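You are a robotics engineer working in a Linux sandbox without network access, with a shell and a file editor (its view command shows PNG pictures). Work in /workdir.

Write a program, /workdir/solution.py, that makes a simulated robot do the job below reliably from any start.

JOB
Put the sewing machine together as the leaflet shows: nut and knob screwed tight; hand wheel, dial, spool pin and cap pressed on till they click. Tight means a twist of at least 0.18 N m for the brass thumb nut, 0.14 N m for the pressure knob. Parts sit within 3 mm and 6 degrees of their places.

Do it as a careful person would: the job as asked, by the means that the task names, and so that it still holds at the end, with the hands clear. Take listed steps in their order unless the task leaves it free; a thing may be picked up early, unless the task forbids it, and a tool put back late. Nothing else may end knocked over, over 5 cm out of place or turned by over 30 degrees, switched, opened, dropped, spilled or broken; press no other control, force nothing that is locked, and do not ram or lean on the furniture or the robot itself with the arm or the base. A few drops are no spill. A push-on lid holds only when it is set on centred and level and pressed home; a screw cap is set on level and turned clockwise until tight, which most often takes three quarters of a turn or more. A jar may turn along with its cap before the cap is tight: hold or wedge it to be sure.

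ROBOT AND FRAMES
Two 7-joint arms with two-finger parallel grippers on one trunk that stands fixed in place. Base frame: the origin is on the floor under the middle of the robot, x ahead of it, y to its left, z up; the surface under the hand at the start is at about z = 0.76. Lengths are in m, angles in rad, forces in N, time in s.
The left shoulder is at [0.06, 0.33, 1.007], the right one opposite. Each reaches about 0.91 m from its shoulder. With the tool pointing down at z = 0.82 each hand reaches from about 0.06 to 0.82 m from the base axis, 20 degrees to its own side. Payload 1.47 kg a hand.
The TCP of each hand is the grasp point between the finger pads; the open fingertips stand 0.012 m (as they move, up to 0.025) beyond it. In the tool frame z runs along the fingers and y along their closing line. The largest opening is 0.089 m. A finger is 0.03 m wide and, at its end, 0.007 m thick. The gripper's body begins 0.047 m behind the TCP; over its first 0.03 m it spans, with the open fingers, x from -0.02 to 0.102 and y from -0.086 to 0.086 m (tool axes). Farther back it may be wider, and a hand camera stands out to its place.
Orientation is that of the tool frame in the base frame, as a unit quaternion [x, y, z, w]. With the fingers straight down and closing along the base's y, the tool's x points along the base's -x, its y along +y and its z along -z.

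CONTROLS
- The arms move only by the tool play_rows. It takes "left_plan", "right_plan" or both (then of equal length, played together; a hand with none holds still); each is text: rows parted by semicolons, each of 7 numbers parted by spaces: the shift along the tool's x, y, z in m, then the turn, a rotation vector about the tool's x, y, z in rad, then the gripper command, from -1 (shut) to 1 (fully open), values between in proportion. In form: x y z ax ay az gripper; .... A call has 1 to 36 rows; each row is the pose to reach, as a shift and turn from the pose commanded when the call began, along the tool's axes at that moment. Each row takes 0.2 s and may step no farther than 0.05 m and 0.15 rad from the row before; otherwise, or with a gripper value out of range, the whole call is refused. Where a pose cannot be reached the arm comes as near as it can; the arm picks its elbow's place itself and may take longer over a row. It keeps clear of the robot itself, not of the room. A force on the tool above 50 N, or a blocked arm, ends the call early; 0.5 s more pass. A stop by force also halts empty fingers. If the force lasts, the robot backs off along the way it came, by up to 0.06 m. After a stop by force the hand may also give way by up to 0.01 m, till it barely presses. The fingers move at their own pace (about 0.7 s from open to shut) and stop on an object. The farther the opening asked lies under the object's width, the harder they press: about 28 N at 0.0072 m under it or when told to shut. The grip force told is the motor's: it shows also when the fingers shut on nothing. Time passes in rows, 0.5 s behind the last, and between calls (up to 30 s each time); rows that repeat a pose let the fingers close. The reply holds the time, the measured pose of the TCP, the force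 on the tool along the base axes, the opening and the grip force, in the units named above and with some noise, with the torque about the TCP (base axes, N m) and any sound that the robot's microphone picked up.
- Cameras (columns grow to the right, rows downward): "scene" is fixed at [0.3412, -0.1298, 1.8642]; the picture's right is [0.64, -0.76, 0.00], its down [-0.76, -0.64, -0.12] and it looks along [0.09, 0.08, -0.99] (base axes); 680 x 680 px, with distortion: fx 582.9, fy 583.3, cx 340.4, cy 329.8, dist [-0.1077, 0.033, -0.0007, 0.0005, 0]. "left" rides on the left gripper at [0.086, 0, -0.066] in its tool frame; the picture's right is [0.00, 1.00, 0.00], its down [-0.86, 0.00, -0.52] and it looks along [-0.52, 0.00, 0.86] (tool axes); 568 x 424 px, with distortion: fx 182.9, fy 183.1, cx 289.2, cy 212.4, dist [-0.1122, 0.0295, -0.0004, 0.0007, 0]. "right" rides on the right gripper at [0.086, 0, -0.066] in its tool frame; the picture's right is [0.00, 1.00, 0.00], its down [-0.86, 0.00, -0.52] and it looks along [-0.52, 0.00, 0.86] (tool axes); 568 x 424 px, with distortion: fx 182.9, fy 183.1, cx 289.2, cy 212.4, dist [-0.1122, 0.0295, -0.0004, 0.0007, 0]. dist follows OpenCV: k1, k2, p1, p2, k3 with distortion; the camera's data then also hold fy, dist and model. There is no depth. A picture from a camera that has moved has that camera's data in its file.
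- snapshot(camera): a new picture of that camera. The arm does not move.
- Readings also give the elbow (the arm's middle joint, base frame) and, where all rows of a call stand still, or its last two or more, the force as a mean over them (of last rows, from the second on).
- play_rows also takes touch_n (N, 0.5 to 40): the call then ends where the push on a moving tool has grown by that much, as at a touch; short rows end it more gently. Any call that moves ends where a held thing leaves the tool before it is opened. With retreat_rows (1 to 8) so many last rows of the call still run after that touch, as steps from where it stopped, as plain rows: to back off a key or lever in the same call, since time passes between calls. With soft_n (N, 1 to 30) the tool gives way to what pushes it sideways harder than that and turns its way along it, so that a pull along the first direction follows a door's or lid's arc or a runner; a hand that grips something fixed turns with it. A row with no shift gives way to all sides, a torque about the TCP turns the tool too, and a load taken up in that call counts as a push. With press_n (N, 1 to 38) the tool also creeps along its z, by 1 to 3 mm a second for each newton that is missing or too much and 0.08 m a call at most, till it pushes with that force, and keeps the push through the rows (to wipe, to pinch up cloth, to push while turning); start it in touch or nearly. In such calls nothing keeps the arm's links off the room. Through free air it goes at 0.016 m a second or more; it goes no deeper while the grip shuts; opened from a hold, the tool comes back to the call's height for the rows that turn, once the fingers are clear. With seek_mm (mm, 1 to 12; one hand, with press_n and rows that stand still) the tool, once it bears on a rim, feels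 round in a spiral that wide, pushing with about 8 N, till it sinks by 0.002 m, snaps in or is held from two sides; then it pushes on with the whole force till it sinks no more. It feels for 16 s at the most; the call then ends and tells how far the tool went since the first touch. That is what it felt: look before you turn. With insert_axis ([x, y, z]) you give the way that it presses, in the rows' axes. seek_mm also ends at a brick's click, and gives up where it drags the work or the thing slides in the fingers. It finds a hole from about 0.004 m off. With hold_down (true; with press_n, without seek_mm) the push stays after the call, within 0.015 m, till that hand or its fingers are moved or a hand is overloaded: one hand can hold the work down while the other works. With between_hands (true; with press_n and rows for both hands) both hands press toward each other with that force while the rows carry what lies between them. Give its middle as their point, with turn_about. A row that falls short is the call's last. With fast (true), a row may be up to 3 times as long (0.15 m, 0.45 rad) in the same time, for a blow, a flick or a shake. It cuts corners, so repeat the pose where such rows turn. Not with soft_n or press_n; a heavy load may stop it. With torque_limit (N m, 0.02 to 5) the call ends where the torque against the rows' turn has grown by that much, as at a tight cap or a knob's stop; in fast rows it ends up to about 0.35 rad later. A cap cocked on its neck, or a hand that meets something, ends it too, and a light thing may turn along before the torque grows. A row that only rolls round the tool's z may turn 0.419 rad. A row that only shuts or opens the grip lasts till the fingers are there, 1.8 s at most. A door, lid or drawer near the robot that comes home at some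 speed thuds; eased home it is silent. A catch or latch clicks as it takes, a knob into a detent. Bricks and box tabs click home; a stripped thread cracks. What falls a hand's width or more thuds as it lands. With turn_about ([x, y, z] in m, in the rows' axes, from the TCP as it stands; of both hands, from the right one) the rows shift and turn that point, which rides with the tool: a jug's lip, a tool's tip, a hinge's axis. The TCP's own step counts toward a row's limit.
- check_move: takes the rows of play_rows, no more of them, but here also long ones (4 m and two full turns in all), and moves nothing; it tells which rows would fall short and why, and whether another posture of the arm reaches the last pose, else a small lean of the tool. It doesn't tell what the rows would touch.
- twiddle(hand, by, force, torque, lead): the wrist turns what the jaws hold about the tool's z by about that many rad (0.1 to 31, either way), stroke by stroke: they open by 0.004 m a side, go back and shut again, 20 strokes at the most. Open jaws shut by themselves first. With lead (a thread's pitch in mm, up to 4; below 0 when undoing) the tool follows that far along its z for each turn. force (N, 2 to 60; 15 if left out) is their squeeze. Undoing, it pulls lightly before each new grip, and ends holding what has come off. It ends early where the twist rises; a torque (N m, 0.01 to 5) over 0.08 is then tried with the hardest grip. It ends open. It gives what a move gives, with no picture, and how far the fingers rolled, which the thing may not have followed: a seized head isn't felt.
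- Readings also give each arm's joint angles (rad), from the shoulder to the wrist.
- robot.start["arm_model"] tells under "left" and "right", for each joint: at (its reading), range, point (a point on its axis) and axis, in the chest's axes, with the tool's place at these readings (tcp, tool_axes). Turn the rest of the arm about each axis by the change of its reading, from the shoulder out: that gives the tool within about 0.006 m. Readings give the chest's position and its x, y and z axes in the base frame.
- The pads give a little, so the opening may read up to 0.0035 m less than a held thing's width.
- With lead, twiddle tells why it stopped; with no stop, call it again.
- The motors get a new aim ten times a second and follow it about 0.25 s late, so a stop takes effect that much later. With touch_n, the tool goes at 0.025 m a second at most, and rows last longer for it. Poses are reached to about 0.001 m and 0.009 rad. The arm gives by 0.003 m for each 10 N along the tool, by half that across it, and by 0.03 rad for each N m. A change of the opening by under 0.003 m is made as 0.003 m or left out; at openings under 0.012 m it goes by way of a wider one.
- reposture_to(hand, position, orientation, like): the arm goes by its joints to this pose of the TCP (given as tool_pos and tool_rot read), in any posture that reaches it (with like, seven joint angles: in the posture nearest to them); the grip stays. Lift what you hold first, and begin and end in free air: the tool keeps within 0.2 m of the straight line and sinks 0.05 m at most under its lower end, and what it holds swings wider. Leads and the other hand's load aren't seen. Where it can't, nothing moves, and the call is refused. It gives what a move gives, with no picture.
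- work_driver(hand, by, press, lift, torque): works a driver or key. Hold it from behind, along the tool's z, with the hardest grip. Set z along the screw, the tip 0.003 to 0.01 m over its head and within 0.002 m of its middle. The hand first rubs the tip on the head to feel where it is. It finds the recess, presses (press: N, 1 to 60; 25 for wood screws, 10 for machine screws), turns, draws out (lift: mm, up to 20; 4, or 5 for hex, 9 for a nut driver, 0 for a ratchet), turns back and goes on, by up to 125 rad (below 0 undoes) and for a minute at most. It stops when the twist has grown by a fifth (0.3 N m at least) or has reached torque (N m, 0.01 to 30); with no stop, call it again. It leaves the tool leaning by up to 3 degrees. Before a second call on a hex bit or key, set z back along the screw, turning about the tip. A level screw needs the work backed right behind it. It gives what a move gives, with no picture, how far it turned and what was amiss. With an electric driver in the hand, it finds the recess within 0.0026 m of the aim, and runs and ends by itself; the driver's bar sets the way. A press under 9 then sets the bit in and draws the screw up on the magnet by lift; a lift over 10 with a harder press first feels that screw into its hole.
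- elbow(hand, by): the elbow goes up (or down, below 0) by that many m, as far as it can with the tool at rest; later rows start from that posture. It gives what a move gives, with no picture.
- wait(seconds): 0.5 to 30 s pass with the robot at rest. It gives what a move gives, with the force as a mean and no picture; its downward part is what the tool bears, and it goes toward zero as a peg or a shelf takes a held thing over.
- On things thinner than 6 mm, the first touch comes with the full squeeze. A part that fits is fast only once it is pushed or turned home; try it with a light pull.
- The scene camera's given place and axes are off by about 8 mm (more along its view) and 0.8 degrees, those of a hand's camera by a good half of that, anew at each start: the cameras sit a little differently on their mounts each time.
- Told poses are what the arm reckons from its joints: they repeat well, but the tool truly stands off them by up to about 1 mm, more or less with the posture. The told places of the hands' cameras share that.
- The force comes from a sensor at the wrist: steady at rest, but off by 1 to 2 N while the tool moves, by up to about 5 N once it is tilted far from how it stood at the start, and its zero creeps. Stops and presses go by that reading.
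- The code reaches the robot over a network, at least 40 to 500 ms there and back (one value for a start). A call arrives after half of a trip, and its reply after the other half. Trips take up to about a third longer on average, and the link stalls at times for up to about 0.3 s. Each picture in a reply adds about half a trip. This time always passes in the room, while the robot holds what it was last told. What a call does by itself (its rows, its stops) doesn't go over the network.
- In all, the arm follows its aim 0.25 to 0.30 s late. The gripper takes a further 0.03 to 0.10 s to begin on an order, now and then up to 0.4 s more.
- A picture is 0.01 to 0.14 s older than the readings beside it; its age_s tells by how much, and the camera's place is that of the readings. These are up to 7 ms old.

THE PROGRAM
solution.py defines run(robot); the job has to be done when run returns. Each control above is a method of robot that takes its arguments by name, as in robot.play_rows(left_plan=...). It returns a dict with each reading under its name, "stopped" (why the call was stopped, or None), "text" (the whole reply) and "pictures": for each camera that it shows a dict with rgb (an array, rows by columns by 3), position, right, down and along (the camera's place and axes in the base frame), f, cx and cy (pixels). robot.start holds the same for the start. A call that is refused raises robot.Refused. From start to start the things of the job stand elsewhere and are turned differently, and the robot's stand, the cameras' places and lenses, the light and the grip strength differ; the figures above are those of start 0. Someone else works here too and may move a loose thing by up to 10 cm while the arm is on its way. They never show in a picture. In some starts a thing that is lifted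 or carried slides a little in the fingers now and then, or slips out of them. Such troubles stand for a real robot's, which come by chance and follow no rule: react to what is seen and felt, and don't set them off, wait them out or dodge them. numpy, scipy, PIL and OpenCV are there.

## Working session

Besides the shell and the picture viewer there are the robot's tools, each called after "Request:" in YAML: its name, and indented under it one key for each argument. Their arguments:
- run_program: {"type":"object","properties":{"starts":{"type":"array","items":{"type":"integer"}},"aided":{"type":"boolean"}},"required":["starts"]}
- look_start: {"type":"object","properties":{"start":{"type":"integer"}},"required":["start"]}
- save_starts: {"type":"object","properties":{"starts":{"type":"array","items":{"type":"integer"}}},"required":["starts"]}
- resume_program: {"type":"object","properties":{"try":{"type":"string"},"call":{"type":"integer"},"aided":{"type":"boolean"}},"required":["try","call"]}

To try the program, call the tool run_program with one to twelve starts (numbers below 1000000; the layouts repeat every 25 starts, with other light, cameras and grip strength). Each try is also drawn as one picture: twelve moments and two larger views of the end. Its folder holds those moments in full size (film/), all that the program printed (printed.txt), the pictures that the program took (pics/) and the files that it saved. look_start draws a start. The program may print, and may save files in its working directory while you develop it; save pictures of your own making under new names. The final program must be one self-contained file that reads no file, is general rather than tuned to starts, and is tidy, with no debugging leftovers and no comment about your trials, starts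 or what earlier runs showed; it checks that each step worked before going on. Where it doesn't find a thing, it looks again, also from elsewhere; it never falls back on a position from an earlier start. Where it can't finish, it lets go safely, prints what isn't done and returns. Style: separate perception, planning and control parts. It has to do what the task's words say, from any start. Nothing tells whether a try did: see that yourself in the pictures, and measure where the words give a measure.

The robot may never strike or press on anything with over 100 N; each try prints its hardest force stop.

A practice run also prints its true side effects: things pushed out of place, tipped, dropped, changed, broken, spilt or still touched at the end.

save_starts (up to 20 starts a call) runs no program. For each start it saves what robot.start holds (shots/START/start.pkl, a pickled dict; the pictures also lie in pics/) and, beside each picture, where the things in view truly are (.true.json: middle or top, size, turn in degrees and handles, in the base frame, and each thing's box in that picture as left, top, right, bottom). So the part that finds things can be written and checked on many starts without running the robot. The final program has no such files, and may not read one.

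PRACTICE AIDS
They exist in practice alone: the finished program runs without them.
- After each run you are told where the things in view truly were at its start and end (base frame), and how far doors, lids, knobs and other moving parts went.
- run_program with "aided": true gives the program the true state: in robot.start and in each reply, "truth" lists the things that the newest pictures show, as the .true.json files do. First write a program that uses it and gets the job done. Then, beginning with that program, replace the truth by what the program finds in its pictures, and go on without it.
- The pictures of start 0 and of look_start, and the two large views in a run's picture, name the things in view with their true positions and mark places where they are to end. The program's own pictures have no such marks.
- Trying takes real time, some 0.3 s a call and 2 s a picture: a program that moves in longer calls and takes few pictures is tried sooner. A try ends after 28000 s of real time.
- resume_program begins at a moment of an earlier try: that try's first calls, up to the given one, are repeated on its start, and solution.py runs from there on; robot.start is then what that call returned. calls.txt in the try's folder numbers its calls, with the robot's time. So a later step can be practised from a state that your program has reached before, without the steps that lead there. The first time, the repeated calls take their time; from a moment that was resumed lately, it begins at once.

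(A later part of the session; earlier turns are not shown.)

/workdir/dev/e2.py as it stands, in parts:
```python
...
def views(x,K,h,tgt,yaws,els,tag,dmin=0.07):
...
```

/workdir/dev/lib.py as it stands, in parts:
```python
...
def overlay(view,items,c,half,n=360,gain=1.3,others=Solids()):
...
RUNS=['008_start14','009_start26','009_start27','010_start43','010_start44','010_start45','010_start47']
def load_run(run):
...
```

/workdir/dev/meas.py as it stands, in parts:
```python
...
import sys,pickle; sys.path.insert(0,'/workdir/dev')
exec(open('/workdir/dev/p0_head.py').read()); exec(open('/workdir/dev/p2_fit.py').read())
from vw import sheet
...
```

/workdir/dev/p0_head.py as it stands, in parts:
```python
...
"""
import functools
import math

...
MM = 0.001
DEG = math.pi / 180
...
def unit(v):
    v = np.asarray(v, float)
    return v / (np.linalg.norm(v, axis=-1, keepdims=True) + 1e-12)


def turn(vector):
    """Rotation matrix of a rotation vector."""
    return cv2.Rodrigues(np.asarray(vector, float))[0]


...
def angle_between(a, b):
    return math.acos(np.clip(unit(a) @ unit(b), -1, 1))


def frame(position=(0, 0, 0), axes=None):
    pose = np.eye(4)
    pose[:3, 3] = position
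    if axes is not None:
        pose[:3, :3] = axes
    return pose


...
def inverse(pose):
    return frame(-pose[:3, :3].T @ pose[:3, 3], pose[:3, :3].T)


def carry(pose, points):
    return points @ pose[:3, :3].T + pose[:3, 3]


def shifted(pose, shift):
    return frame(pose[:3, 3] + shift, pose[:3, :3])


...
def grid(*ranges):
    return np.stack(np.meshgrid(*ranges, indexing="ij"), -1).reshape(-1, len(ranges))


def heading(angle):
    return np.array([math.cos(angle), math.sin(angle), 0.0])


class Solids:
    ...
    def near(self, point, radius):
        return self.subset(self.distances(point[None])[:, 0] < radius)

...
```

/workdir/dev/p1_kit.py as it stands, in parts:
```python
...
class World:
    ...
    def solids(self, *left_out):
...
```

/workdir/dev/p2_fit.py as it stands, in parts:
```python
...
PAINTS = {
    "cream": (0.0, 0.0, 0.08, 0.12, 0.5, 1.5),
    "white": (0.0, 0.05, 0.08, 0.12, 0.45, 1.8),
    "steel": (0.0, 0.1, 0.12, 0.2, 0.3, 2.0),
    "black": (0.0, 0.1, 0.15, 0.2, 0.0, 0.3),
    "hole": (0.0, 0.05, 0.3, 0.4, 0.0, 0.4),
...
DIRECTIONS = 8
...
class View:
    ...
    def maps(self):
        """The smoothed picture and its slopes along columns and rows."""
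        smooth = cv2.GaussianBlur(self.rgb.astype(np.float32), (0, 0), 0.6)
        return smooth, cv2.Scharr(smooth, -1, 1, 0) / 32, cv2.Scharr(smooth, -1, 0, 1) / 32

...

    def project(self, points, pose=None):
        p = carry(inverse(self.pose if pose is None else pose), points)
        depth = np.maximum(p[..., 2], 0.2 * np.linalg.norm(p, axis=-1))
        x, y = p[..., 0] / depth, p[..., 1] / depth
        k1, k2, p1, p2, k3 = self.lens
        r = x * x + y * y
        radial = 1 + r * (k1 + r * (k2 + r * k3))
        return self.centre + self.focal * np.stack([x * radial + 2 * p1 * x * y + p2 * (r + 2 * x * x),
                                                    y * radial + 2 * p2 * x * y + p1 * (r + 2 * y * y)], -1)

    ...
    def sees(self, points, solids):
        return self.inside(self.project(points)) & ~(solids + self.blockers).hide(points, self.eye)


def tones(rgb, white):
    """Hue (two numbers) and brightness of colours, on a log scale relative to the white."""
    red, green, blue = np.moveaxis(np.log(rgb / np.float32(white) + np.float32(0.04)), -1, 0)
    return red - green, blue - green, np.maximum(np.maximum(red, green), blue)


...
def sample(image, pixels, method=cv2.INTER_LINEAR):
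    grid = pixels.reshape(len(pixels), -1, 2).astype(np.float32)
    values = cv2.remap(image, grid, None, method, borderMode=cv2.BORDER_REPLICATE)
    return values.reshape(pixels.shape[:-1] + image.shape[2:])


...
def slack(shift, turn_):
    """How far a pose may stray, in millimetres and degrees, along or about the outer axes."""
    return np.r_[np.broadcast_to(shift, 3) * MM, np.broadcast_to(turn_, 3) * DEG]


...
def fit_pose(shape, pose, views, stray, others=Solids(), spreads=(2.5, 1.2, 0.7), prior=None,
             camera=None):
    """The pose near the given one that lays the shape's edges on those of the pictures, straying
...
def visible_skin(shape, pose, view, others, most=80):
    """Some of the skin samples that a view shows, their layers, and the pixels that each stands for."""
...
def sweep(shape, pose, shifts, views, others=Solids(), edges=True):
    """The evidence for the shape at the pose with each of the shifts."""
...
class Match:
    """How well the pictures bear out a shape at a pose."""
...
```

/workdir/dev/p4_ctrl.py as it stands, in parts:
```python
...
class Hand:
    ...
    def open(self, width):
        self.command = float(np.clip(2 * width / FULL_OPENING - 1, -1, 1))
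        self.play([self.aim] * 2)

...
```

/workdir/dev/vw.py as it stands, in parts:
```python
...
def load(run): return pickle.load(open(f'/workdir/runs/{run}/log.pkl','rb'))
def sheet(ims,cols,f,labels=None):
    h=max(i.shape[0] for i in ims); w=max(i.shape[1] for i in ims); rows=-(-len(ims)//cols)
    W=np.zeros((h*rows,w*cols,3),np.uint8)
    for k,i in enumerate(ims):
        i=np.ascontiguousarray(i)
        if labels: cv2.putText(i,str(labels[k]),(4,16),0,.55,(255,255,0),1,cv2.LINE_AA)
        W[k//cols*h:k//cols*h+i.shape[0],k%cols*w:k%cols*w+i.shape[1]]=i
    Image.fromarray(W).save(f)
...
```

View /tmp/a.png

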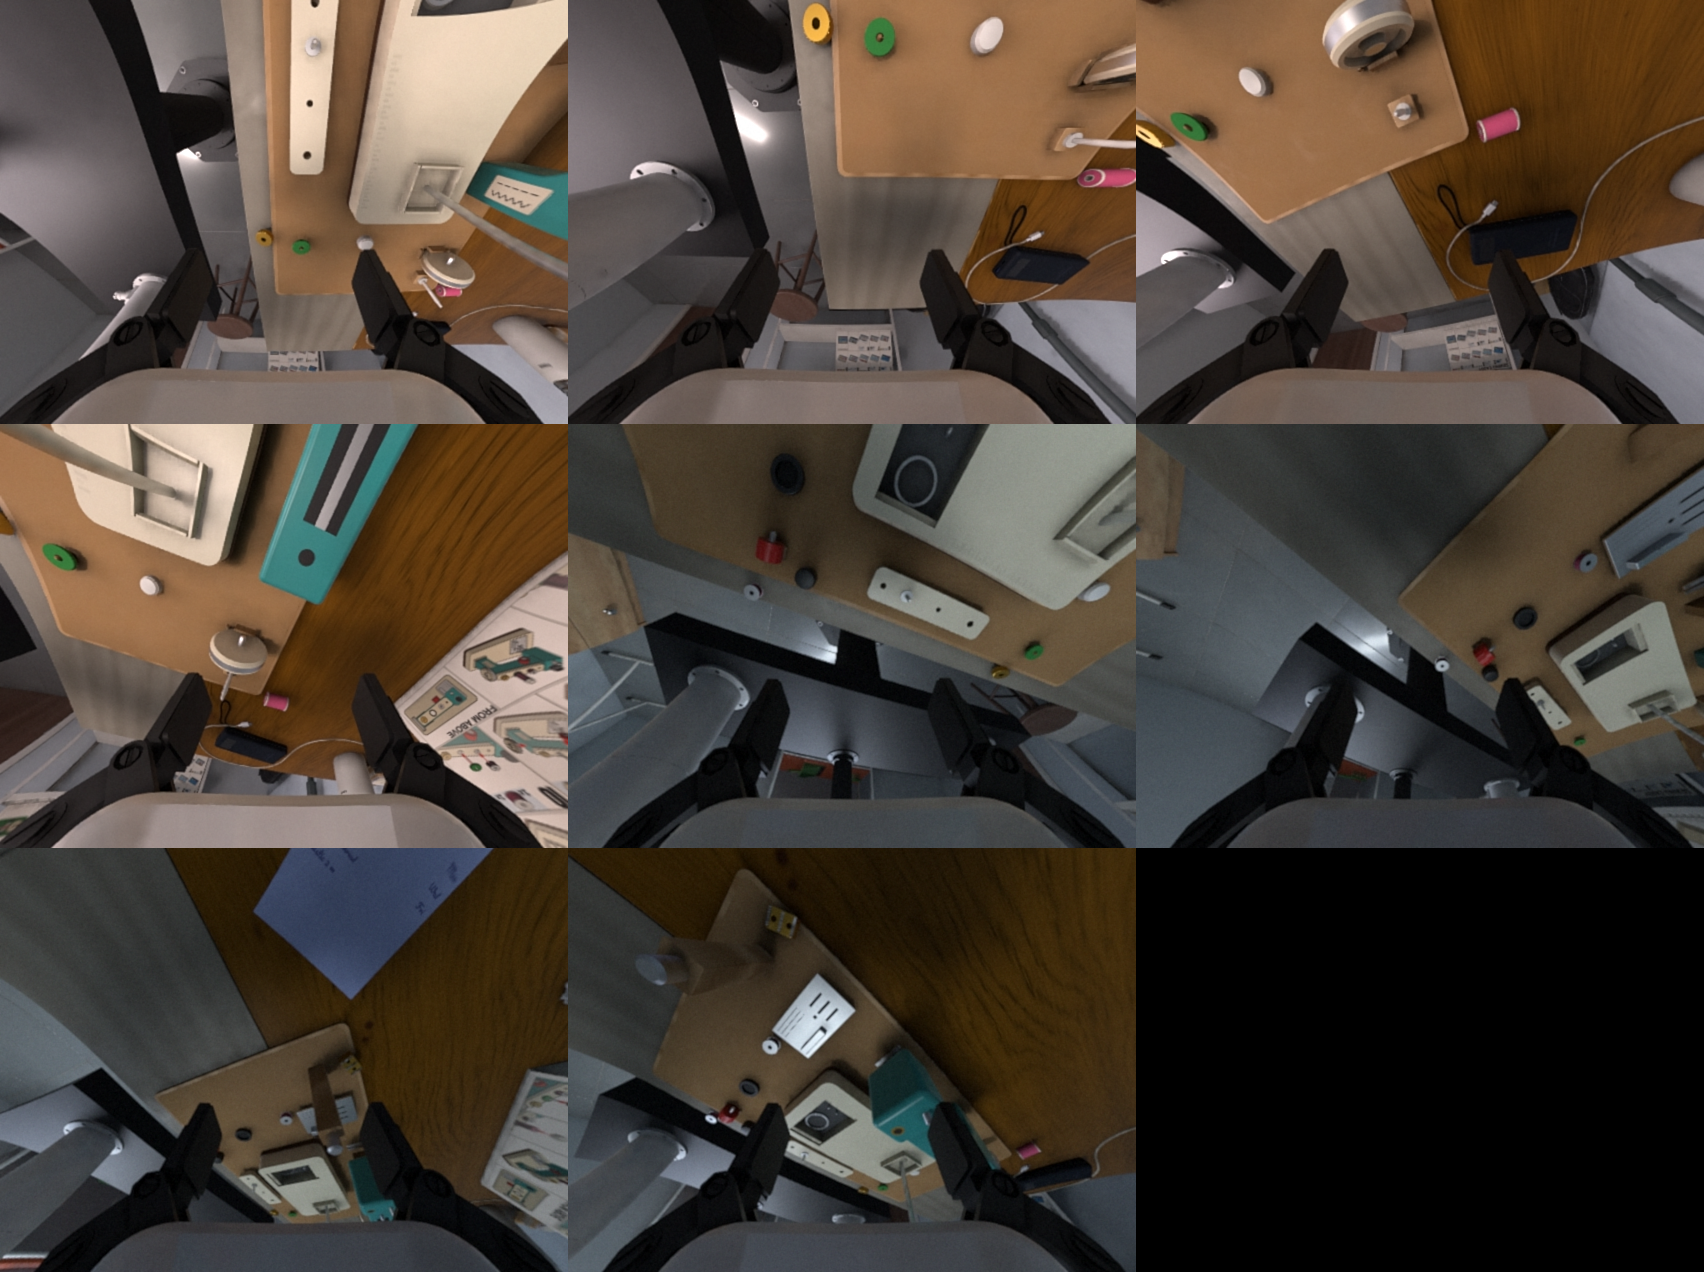

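```bash
cd /workdir/dev; python - <<'EOF'
s=open('p0_head.py').read()
s=s.replace("import functools\n","import copy\nimport functools\n")
open('p0_head.py','w').write(s)
s=open('p2_fit.py').read()
s=s.replace('''    def project(self, points, pose=None):
        p = carry(inverse(self.pose if pose is None else pose), points)
''','''    def window(self, spot, radius, grain):
        """The piece of the picture round a spot, with pixels no finer than the grain there."""
        scale = min(1.0, np.linalg.norm(spot - self.eye) / self.focal[0] / grain)
        box, size = self.project(spot + radius * grid(*[[-1, 1]] * 3)), np.array(self.rgb.shape[1::-1])
        low = np.clip(box.min(0) - 4 / scale, 0, size - 40).astype(int)
        high = np.clip(box.max(0) + 4 / scale, low + 40, size).astype(int)
        piece = copy.copy(self)
        piece.rgb = cv2.resize(self.rgb[low[1]:high[1], low[0]:high[0]], None, fx=scale, fy=scale,
                               interpolation=cv2.INTER_AREA)
        piece.focal, piece.centre = self.focal * scale, (self.centre - low + 0.5) * scale - 0.5
        return piece

    def project(self, points):
        p = carry(inverse(self.pose), points)
''')
s+='''

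def attitudes(part, upright):
    """The ways in which a part may lie: on its seat, or else leaning or fallen over."""
    pace = np.clip(2.5 * MM / part.radius, 5 * DEG, 15 * DEG)
    sweep_ = 2 * math.pi / len(part.spins)
    yaws = [0.0] if part.round else np.arange(0, sweep_ - 0.01, pace if upright else 1.5 * pace)
    if upright:
        return [turn(Z * yaw) for yaw in yaws]
    if part.radius > 0.04:
        leans = [(12, 4), (180, 1)] if not part.round else [(90, 36), (180, 1)]
    elif part.round:
        leans = [(16, 6), (32, 10), (50, 14), (70, 16), (90, 20)] + [(125, 12), (155, 6), (180, 1)] * (not part.flips)
    else:
        leans = [(22, 6), (45, 8), (180, 1)]
    turns = [turn(heading(2 * math.pi * i / count) * lean * DEG) @ turn(Z * yaw)
             for lean, count in leans for i in range(count) for yaw in yaws]
    if not part.round and part.radius < 0.04:
        turns += [turn(Z * yaw) @ turn(side * math.pi / 2) for yaw in np.arange(0, 2 * math.pi, pace) for side in (X, Y)]
    return turns


def best_views(views, spot, solids, count):
    """The views that show a spot best: near ones, from different sides."""
    around = spot + 0.012 * np.array([X, Y, Z, -X, -Y])
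    costs = np.array([math.log(np.linalg.norm(view.eye - spot)) + 3 * (1 - view.sees(around, solids).mean())
                      for view in views])
    sides, chosen = unit([view.eye - spot for view in views]), []
    while len(chosen) < count and costs.min() < 0.6:
        chosen.append(views[costs.argmin()])
        costs += 0.6 * np.exp(-np.sum(np.square(sides - sides[costs.argmin()]), 1) / 0.15)
        costs[views.index(chosen[-1])] = np.inf
    return chosen


def settle(part, pose, views, others, stray=None, spreads=(2.0, 1.2, 0.7)):
    """Fits the part near a pose, turning it about its middle, and tells how well it matches."""
    stray = slack(4, 8) if stray is None else stray
    return Match(part.shape, fit_pose(part.shape, pose, views, stray, others, spreads), views, others)


def recognise(part, spot, floors, views, others, upright):
    """The best match of the part with its middle near the spot and its underside on one of the floors."""
    step = np.clip(part.radius / 11, 1.5 * MM, 5 * MM)
    pieces = [view.window(spot, part.radius + 7 * step, 0.7 * step) for view in views]
    shifts = grid(*[np.arange(-5, 6) * step] * 2, floors)
    options = []
    for axes in attitudes(part, upright):
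        pose = frame(np.r_[(spot - axes @ part.middle)[:2], floors[0] - (part.hull @ axes[2]).min()], axes)
        evidence = sweep(part.shape, pose, shifts - Z * floors[0], pieces, others)
        options.append((evidence.max(), shifted(pose, shifts[evidence.argmax()] - Z * floors[0])))
    options.sort(key=lambda option: -option[0])
    rough = [fit_pose(part.shape, pose, pieces, slack(4, 8), others, (1.5, 1.0)) for _, pose in options[:4]]
    return max((settle(part, pose, views, others) for pose in rough), key=lambda match: match.evidence)
'''
open('p2_fit.py','w').write(s)
EOF
cat > /tmp/t3.py <<'EOF'
exec(open('/workdir/dev/lib.py').read())
NAME={'pink cotton reel':'cotton reel','pink bobbin':'lower bobbin'}
ims=[];lab=[];out=[]
for run in RUNS:
    w,vs,d=load_run(run)
    for tag in dict.fromkeys(v.tag for v in vs):
        if tag in('cal','survey'): continue
        name,x,y=tag.rsplit(' ',2); name=NAME.get(name,name)
        if name not in w.parts: continue
        part=w.parts[name]; V=[v for v in vs if v.tag==tag]
        T=[t for t in V[-1].truth if NAME.get(t['name'],t['name'])==name and np.hypot(t['centre'][0]-float(x),t['centre'][1]-float(y))<.004]
        if not T: print(run,tag,'moved'); continue
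        T=T[0]; c=np.array(T['centre']); others=w.solids(name).near(c,.25)
        t0=time.time(); spot=c+np.random.uniform(-.004,.004,3); floors=np.array([.760,.7645,.769]+[.777]*(part.radius>.04))
        a=recognise(part,spot,floors,V,others,True); t1=time.time(); b=recognise(part,spot,floors,V,others,False); t2=time.time()
        m=max(a,b,key=lambda m:m.evidence); P=m.pose
        print(run[4:],f'{name:16s}','tilt',T['tilt'],'got',round(angle_between(P[:3,2],Z)/DEG,1),'err',np.round((carry(P,part.middle)-c)*1e3,1),'up %.2f %.2f %.0f'%(a.edges,a.paint,a.evidence),'any %.2f %.2f %.0f'%(b.edges,b.paint,b.evidence),'t %.1f %.1f'%(t1-t0,t2-t1),len(V))
        ims.append(overlay(V[0],[(part.shape,P)],c,part.radius*1.3,n=170,others=others)); lab.append(run[9:]); out.append((run,tag,name,P))
sheet(ims,10,'/tmp/a.png',lab); pickle.dump(out,open('/workdir/dev/poses.pkl','wb'))
EOF
python /tmp/t3.py
```

```text
Traceback (most recent call last):
  File "/tmp/t3.py", line 14, in <module>
    t0=time.time(); spot=c+np.random.uniform(-.004,.004,3); floors=np.array([.760,.7645,.769]+[.777]*(part.radius>.04))
                                                                                              ~~~~~~^^~~~~~~~~~~~~~~~~
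TypeError: can't multiply sequence by non-int of type 'numpy.bool'
```

View /tmp/a.png

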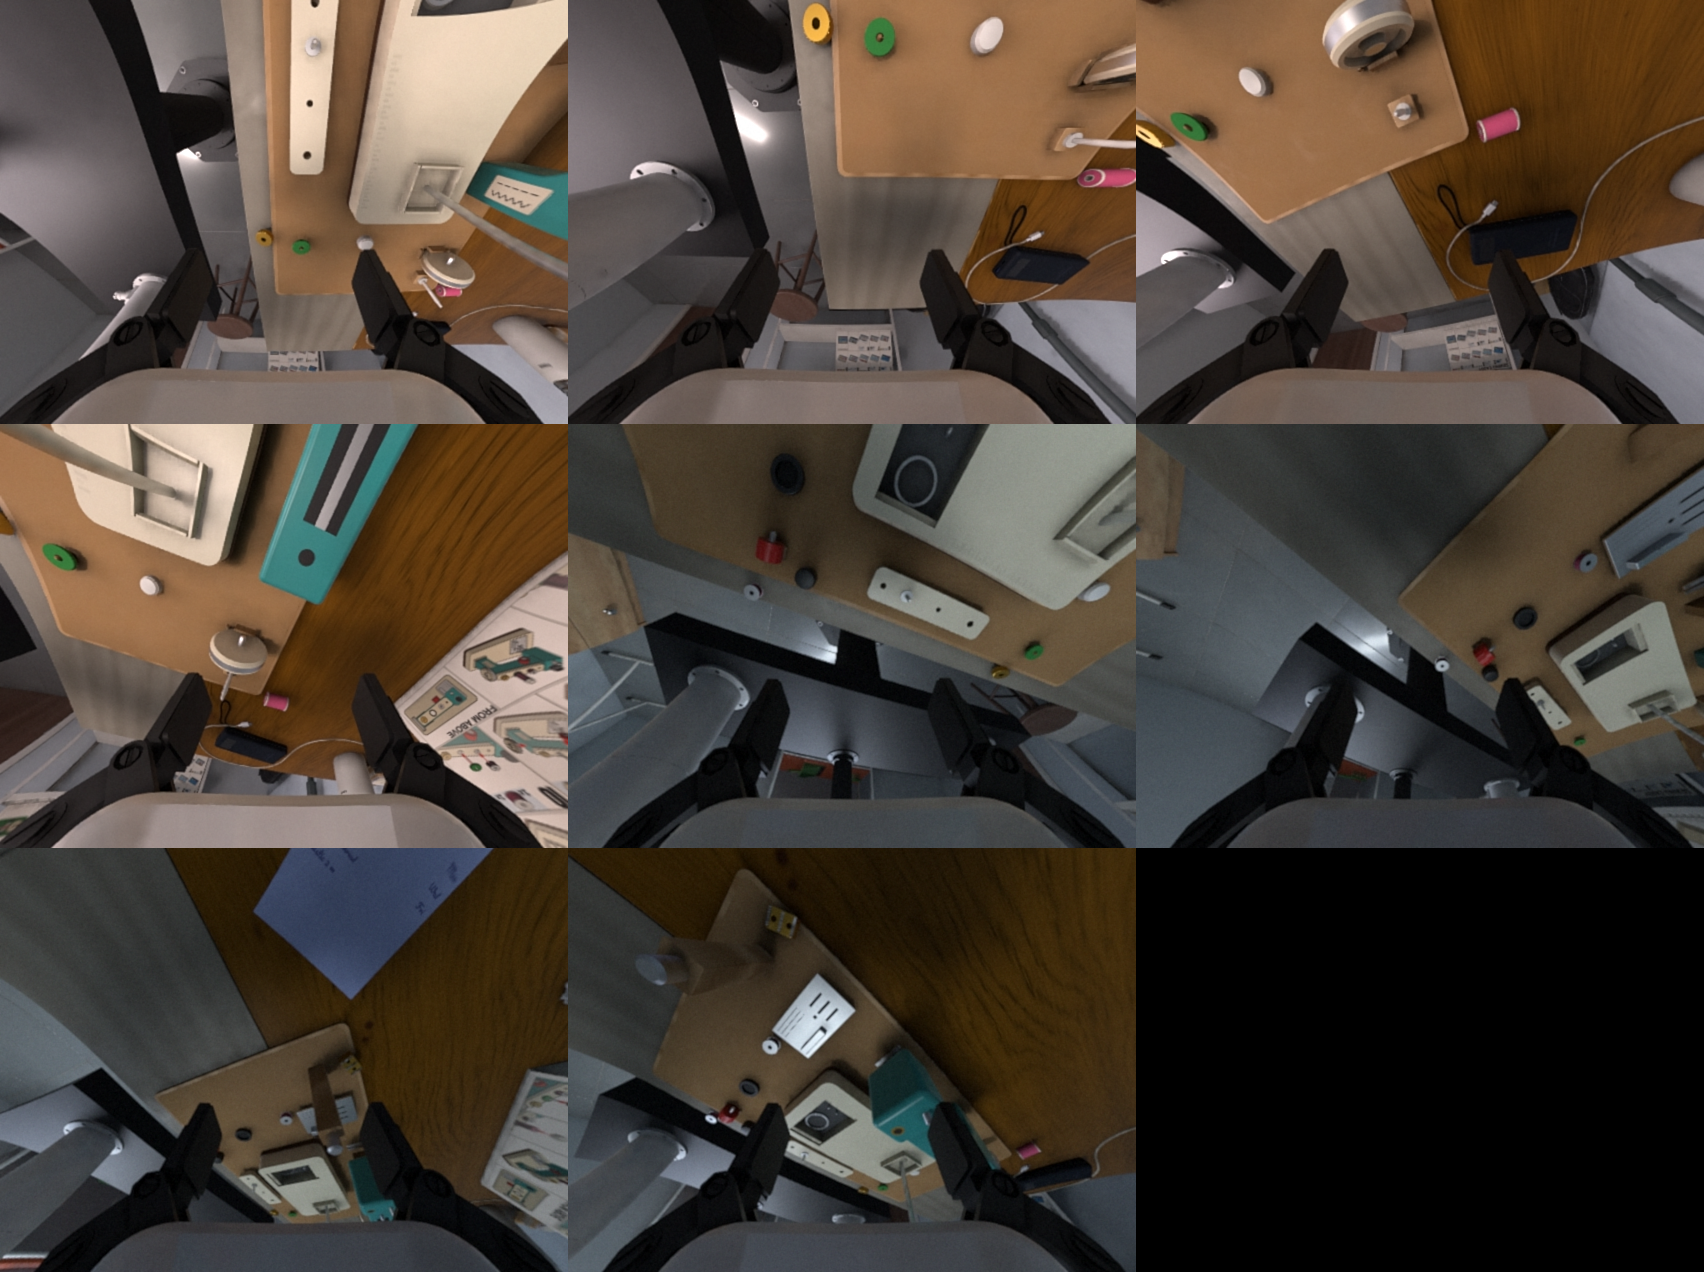

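```bash
cd /workdir/dev; sed -i 's/\[.777\]\*(part.radius>.04)/[.777]*int(part.radius>.04)/' /tmp/t3.py; export OMP_NUM_THREADS=1; python /tmp/t3.py
```

```text
start14 top cover        tilt 5 got 5.4 err [-1.  -1.7  0. ] up 0.82 0.94 5116 any 0.82 0.94 5116 t 3.3 9.8 3
start14 cotton reel      tilt 90 got 89.2 err [-0.5 -2.5 -0.6] up 0.21 0.78 99 any 0.65 0.95 879 t 0.4 2.1 3
start14 brass thumb nut  tilt 0 got 1.6 err [-0.6 -2.  -0.7] up 0.64 0.84 556 any 0.64 0.85 559 t 0.3 1.7 3
start14 spool cap        tilt 29 got 28.6 err [-0.6 -2.3 -1.2] up 0.74 0.97 595 any 0.74 0.96 596 t 0.2 1.8 3
start14 feed dog         tilt 90 got 90.6 err [-0.3 -2.8 -0.7] up 0.38 0.52 81 any 0.68 0.77 350 t 0.7 7.3 3
start14 bobbin case      tilt 1 got 177.3 err [ 0.  -2.6  0.4] up 0.77 0.93 640 any 0.61 0.96 750 t 0.2 1.7 3
start14 lower bobbin     tilt 38 got 36.7 err [-0.9 -1.8 -1.3] up 0.75 0.90 407 any 0.78 0.91 415 t 0.2 1.3 3
start14 lower bobbin     tilt 0 got 0.9 err [-0.2 -1.8 -0.8] up 0.67 0.93 409 any 0.67 0.94 413 t 0.2 1.3 3
start14 needle plate     tilt 7 got 7.5 err [-0.5 -2.2 -0.5] up 0.76 0.99 4025 any 0.76 0.99 4025 t 2.9 6.9 3
start14 pressure knob    tilt 0 got 0.6 err [-0.3 -2.1 -0.6] up 0.64 0.93 630 any 0.64 0.92 634 t 0.2 2.0 3
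start26 cotton reel      tilt 0 got 0.4 err [-1.9 -0.8 -0.3] up 0.60 0.93 446 any 0.57 0.87 394 t 0.2 1.6 3
start26 brass thumb nut  tilt 0 got 2.2 err [-1.4 -0.7  0.3] up 0.68 0.85 546 any 0.68 0.85 552 t 0.2 1.9 3
start26 spool cap        tilt 0 got 0.4 err [-1.3 -0.5 -0.4] up 0.71 0.91 519 any 0.72 0.91 521 t 0.2 1.9 3
start26 feed dog         tilt 0 got 1.3 err [-0.4 -0.9 -1. ] up 0.67 0.76 443 any 0.67 0.76 442 t 1.5 9.0 3
start26 bobbin case      tilt 0 got 178.3 err [-0.3 -0.5  1.3] up 0.78 0.95 657 any 0.59 0.96 731 t 0.3 2.4 3
start26 lower bobbin     tilt 0 got 1.7 err [-1.  -0.2 -0.4] up 0.83 0.96 513 any 0.83 0.95 513 t 0.3 1.7 3
start26 lower bobbin     tilt 90 got 89.4 err [-0.8 -1.2 -0.9] up 0.26 0.41 -64 any 0.63 0.82 226 t 0.3 1.8 3
start26 needle plate     tilt 6 got 5.5 err [-0.8 -0.3  0.4] up 0.75 0.98 4296 any 0.75 0.98 4295 t 3.0 8.6 3
start26 pressure knob    tilt 23 got 21.7 err [-0.4 -1.3 -1.1] up 0.51 0.92 553 any 0.61 0.91 607 t 0.3 2.2 3
start27 top cover        tilt 17 got 16.7 err [-1.2 -0.1 -0.2] up 0.87 0.97 5321 any 0.87 0.97 5321 t 3.1 9.3 3
start27 cotton reel      tilt 0 got 0.7 err [-0.8 -0.8 -0.2] up 0.78 0.92 565 any 0.69 0.89 484 t 0.4 2.1 3
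start27 brass thumb nut  tilt 51 got 50.6 err [-1.3 -0.7  0.1] up 0.37 0.71 251 any 0.76 0.84 539 t 0.3 1.8 3
start27 spool cap        tilt 0 got 3.9 err [-1.2  0.1  0.9] up 0.74 0.98 213 any 0.73 0.98 212 t 0.2 1.6 3
start27 feed dog         tilt 0 got 2.4 err [-0.9  0.5 -0.5] up 0.83 0.80 540 any 0.83 0.65 526 t 0.9 6.7 3
start27 bobbin case      tilt 0 got 152.1 err [-1.6 -0.   1.8] up 0.79 0.81 637 any 0.47 0.92 658 t 0.2 2.2 3
start27 lower bobbin     tilt 0 got 1.2 err [-0.8  0.1 -0. ] up 0.88 0.97 449 any 0.88 0.97 450 t 0.3 1.8 3
start27 lower bobbin     tilt 0 got 0.5 err [-0.9 -0.1 -0.2] up 0.78 0.95 516 any 0.79 0.96 524 t 0.2 1.9 3
start27 pressure knob    tilt 0 got 0.7 err [-0.6 -0.1  0.1] up 0.75 0.93 787 any 0.75 0.93 785 t 0.3 2.3 3
start43 top cover        tilt 18 got 17.9 err [ 0.7 -0.1 -0.2] up 0.90 0.99 6100 any 0.90 0.99 6100 t 3.5 9.4 3
start43 cotton reel      tilt 0 got 0.5 err [ 0.9 -0.2 -0.2] up 0.72 0.93 695 any 0.72 0.93 692 t 0.3 2.4 3
start43 brass thumb nut  tilt 0 got 1.1 err [ 0.8 -0.1 -0.6] up 0.75 0.86 681 any 0.75 0.86 681 t 0.3 2.8 3
start43 spool cap        tilt 0 got 1.0 err [ 0.7 -0.1 -0.4] up 0.75 0.95 682 any 0.75 0.95 686 t 0.3 2.4 3
start43 feed dog         tilt 24 got 22.3 err [ 1.1 -0.1 -1.3] up 0.71 0.72 435 any 0.71 0.72 435 t 1.0 7.3 3
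start43 bobbin case      tilt 39 got 142.8 err [ 1.2  0.3 -0.4] up 0.45 0.84 227 any 0.53 0.97 733 t 0.2 1.9 3
start43 lower bobbin     tilt 90 got 90.7 err [ 1.7 -0.1 -0.8] up 0.21 0.35 -126 any 0.65 0.94 280 t 0.2 1.5 3
start43 lower bobbin     tilt 0 got 0.4 err [ 1.2  0.1 -0.6] up 0.82 0.95 493 any 0.83 0.96 498 t 0.2 1.6 3
start43 pressure knob    tilt 0 got 0.4 err [ 1.2  0.1 -0.8] up 0.71 0.89 696 any 0.72 0.89 695 t 0.2 2.4 3
start44 cotton reel      tilt 0 got 0.3 err [-1.2  1.3 -0.5] up 0.69 0.79 518 any 0.61 0.74 401 t 0.3 1.8 3
start44 brass thumb nut  tilt 0 got 5.1 err [-1.8  1.   0.2] up 0.72 0.91 686 any 0.72 0.92 690 t 0.2 1.9 3
start44 spool cap        tilt 39 got 37.9 err [-0.8  1.1 -0.6] up 0.68 0.98 572 any 0.72 0.97 589 t 0.3 1.9 3
start44 feed dog         tilt 24 got 25.7 err [-1.6  1.4 -0.2] up 0.60 0.64 260 any 0.59 0.65 262 t 1.2 8.6 3
start44 bobbin case      tilt 0 got 173.9 err [-0.8  0.6  1. ] up 0.76 0.90 614 any 0.61 0.94 697 t 0.3 2.5 3
010_start44 pink bobbin 0.447 0.172 moved
start44 lower bobbin     tilt 0 got 1.9 err [-1.4  0.8 -0.7] up 0.80 0.92 429 any 0.80 0.93 432 t 0.2 1.7 3
start44 pressure knob    tilt 90 got 6.6 err [-1.3  0.  -0.4] up 0.34 0.81 331 any 0.40 0.77 305 t 0.3 2.3 3
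start45 cotton reel      tilt 90 got 90.2 err [-0.2  1.5 -0.1] up 0.20 0.63 8 any 0.64 0.90 852 t 0.4 2.1 3
start45 brass thumb nut  tilt 16 got 14.8 err [-0.4  0.8  0.3] up 0.74 0.70 475 any 0.73 0.70 479 t 0.3 2.3 3
start45 spool cap        tilt 0 got 0.3 err [-0.2  1.   0.3] up 0.72 0.97 677 any 0.72 0.97 682 t 0.3 2.4 3
start45 feed dog         tilt 0 got 178.1 err [-0.1  1.8 -2.5] up 0.73 0.68 426 any 0.70 0.59 426 t 1.1 8.6 3
start45 bobbin case      tilt 0 got 161.0 err [0.8 1.  1.2] up 0.80 0.93 706 any 0.45 0.97 724 t 0.3 2.5 3
start45 lower bobbin     tilt 0 got 1.1 err [-0.2  0.8 -0.6] up 0.70 0.93 462 any 0.70 0.93 463 t 0.3 1.8 3
start45 lower bobbin     tilt 0 got 2.3 err [-0.1  1.2 -0.5] up 0.74 0.94 491 any 0.75 0.93 491 t 0.3 1.9 3
start45 pressure knob    tilt 0 got 1.0 err [-0.2  1.2 -0.6] up 0.70 0.92 702 any 0.70 0.93 701 t 0.3 2.3 3
start47 top cover        tilt 16 got 15.7 err [-0.6  0.5 -0.2] up 0.89 0.96 5814 any 0.89 0.96 5815 t 3.0 9.5 3
start47 cotton reel      tilt 90 got 90.2 err [ 0.1  0.3 -0.5] up 0.17 0.49 -137 any 0.70 0.74 668 t 0.3 2.4 3
start47 brass thumb nut  tilt 0 got 1.5 err [-0.5  0.4  0.3] up 0.73 0.81 625 any 0.72 0.81 623 t 0.3 2.8 3
start47 spool cap        tilt 0 got 0.6 err [-0.4  0.3 -0.5] up 0.76 0.96 643 any 0.56 0.96 537 t 0.3 2.6 3
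start47 feed dog         tilt 0 got 2.2 err [-0.2  0.6 -0.8] up 0.71 0.66 410 any 0.71 0.66 410 t 1.4 10.2 3
start47 bobbin case      tilt 0 got 167.7 err [0.5 0.4 2.2] up 0.80 0.93 712 any 0.49 0.97 740 t 0.3 2.8 3
start47 lower bobbin     tilt 0 got 0.9 err [ 0.1  1.3 -0.3] up 0.70 0.95 475 any 0.70 0.95 478 t 0.3 2.0 3
start47 lower bobbin     tilt 0 got 1.8 err [-0.2  1.1 -0.5] up 0.81 0.96 483 any 0.81 0.96 483 t 0.3 1.8 3
start47 pressure knob    tilt 0 got 0.7 err [-0.   0.9 -0.4] up 0.63 0.96 674 any 0.63 0.96 676 t 0.3 2.9 3
```

View /tmp/a.png

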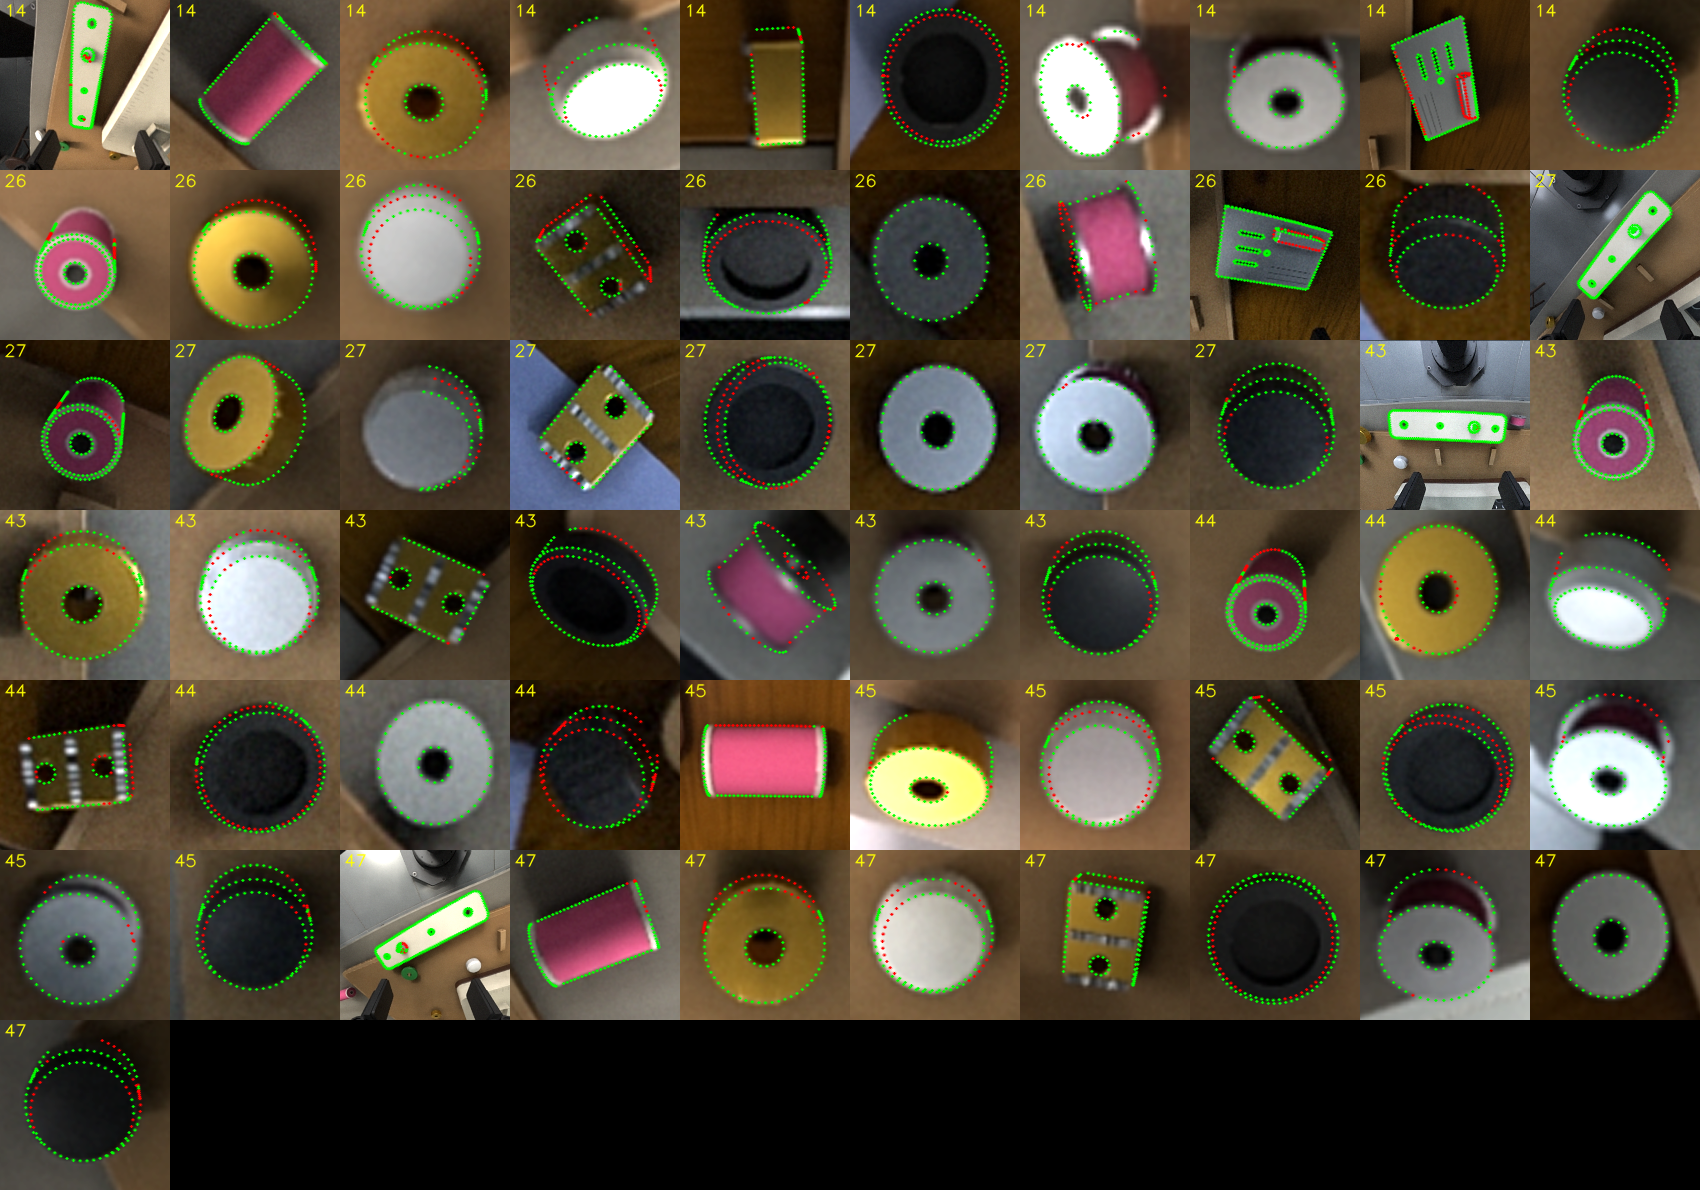

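```bash
cd /workdir/dev; cat > /tmp/t4.py <<'EOF'
exec(open('/workdir/dev/lib.py').read())
w,vs,d=load_run('010_start44')
V=[v for v in vs if v.tag.startswith('pressure')]; c=[t for t in V[0].truth if t['name']=='pressure knob'][0]; print(c); c=np.array(c['centre'])
ims=[overlay(v,[],c,.025,n=400,gain=3) for v in V]
w,vs,d=load_run('008_start14')
V=[v for v in vs if v.tag.startswith('feed')]; c=[t for t in V[0].truth if t['name']=='feed dog'][0]; c=np.array(c['centre'])
ims+=[overlay(v,[],c,.025,n=400,gain=2) for v in V]
sheet(ims,3,'/tmp/a.png')
from collections import defaultdict
S=defaultdict(list)
P=pickle.load(open('poses.pkl','rb'))
for run in RUNS:
    w,vs,d=load_run(run)
    items=[(n,p,[v for v in vs if v.tag==t]) for r,t,n,p in P if r==run]
    for n in ('machine arm','needle bar','spool pin','tension dial','hand wheel','felt pad'):
        p=w.parts[n]; V=best_views(vs,carry(p.pose,p.middle),w.solids(n),3); items.append((n,settle(p,p.pose,V,w.solids(n)).pose,V))
    for n,pose,V in items:
        for v in V:
            pts,layers,area=visible_skin(w.parts[n].shape,pose,v,w.solids(n),200)
            if not len(pts): continue
            T=np.array(tones(sample(v.maps()[0],v.project(carry(pose,pts))),v.camera.white)).T
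            for l in set(layers):
                S[n,list(PAINTS)[l-DIRECTIONS]].append(T[layers==l][np.random.randint((layers==l).sum(),size=20)])
for k in sorted(S,key=lambda k:k[::-1]):
    a=np.concatenate(S[k]); a[:,2]=np.exp(a[:,2])-.04
    print(f'{k[1]:6s}{k[0]:16s}',*np.percentile(a,[8,25,50,75,92],axis=0).T)
EOF
python /tmp/t4.py
```

```text
{'name': 'pressure knob', 'centre': [0.726, 0.252, 0.772], 'size': [0.025, 0.024, 0.017], 'yaw': -19.0, 'tilt': 90, 'foot_top_z': [0.755, 0.789]}
black bobbin case      [-0.12 -0.07 -0.04 -0.01  0.11] [-0.03  0.07  0.11  0.14  0.17] [0.05 0.08 0.15 0.21 0.29]
black pressure knob    [-0.11 -0.07 -0.03  0.08  0.19] [-0.18 -0.01  0.11  0.15  0.19] [0.09 0.14 0.18 0.24 0.31]
brass brass thumb nut  [0.16 0.18 0.21 0.25 0.37] [-1.1  -0.86 -0.78 -0.72 -0.6 ] [0.36 0.44 0.59 0.75 1.24]
brass feed dog         [0.14 0.18 0.22 0.38 0.48] [-1.19 -0.94 -0.81 -0.71 -0.49] [0.2  0.33 0.42 0.54 0.78]
cream hand wheel       [0.01 0.05 0.07 0.1  0.14] [-0.15 -0.1  -0.07 -0.04  0.  ] [0.31 0.41 0.51 0.62 0.9 ]
cream top cover        [-0.01  0.    0.01  0.03  0.05] [-0.07 -0.01  0.01  0.02  0.06] [0.54 1.09 1.22 1.38 1.65]
green felt pad         [-0.96 -0.88 -0.84 -0.77 -0.49] [-0.67 -0.61 -0.57 -0.55 -0.52] [0.35 0.48 0.57 0.63 0.69]
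hole  brass thumb nut  [0.3  0.39 0.51 0.62 0.69] [-1.15 -0.93 -0.69 -0.57 -0.33] [0.07 0.09 0.12 0.19 0.24]
hole  cotton reel      [-0.06 -0.02  0.    0.03  0.05] [-0.05 -0.01  0.03  0.05  0.07] [0.06 0.09 0.16 0.26 0.39]
hole  feed dog         [0.15 0.29 0.4  0.54 0.71] [-0.87 -0.7  -0.52 -0.33 -0.06] [0.03 0.07 0.1  0.15 0.27]
hole  lower bobbin     [-0.11 -0.04  0.    0.06  0.16] [-0.09 -0.    0.06  0.11  0.19] [0.02 0.04 0.08 0.13 0.26]
hole  machine arm      [-0.27 -0.12 -0.04 -0.01  0.03] [-0.02  0.03  0.1   0.12  0.15] [0.13 0.17 0.2  0.25 0.32]
hole  needle plate     [-0.13 -0.1  -0.05 -0.04 -0.03] [0.11 0.13 0.17 0.19 0.22] [0.1  0.11 0.14 0.18 0.23]
hole  top cover        [0.02 0.04 0.05 0.08 0.13] [-0.25 -0.18 -0.11 -0.06 -0.02] [0.11 0.17 0.23 0.31 0.42]
pink  cotton reel      [0.43 0.67 0.78 0.83 0.93] [0.15 0.34 0.42 0.47 0.49] [0.37 0.45 0.56 0.87 1.09]
pink  lower bobbin     [0.04 0.3  0.56 0.72 0.82] [0.13 0.17 0.3  0.41 0.47] [0.18 0.26 0.43 0.59 0.78]
red   tension dial     [0.59 0.9  1.16 1.32 1.46] [-0.31 -0.21 -0.06  0.03  0.09] [0.28 0.36 0.48 0.78 0.95]
steel hand wheel       [-0.06 -0.02 -0.01  0.02  0.11] [-0.08  0.03  0.06  0.1   0.14] [0.49 0.66 0.8  1.   1.32]
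steel lower bobbin     [-0.08 -0.06 -0.04 -0.03 -0.02] [0.08 0.11 0.13 0.14 0.15] [0.36 0.52 0.69 0.98 1.56]
steel needle bar       [-0.06 -0.04  0.12  0.15  0.16] [-0.18 -0.11 -0.06  0.12  0.14] [0.34 0.36 0.42 0.62 0.67]
steel needle plate     [-0.11 -0.08 -0.07 -0.05 -0.04] [0.11 0.13 0.14 0.15 0.16] [0.39 0.48 0.55 0.62 0.79]
steel spool pin        [-0.02 -0.    0.01  0.05  0.08] [-0.    0.04  0.06  0.08  0.09] [0.54 0.65 0.8  0.98 1.1 ]
steel tension dial     [-0.03  0.02  0.1   0.23  0.49] [-0.06  0.    0.07  0.1   0.14] [0.26 0.34 0.43 0.53 0.64]
steel top cover        [-0.05 -0.04 -0.03 -0.01  0.  ] [0.04 0.06 0.1  0.13 0.15] [0.64 0.73 0.93 1.28 2.02]
teal  machine arm      [-0.93 -0.87 -0.76 -0.61 -0.29] [0.   0.06 0.09 0.11 0.13] [0.25 0.41 0.66 0.78 0.97]
white spool cap        [-0.04 -0.03 -0.02  0.02  0.09] [-0.03  0.05  0.09  0.1   0.11] [0.45 0.7  0.97 1.33 1.82]
```

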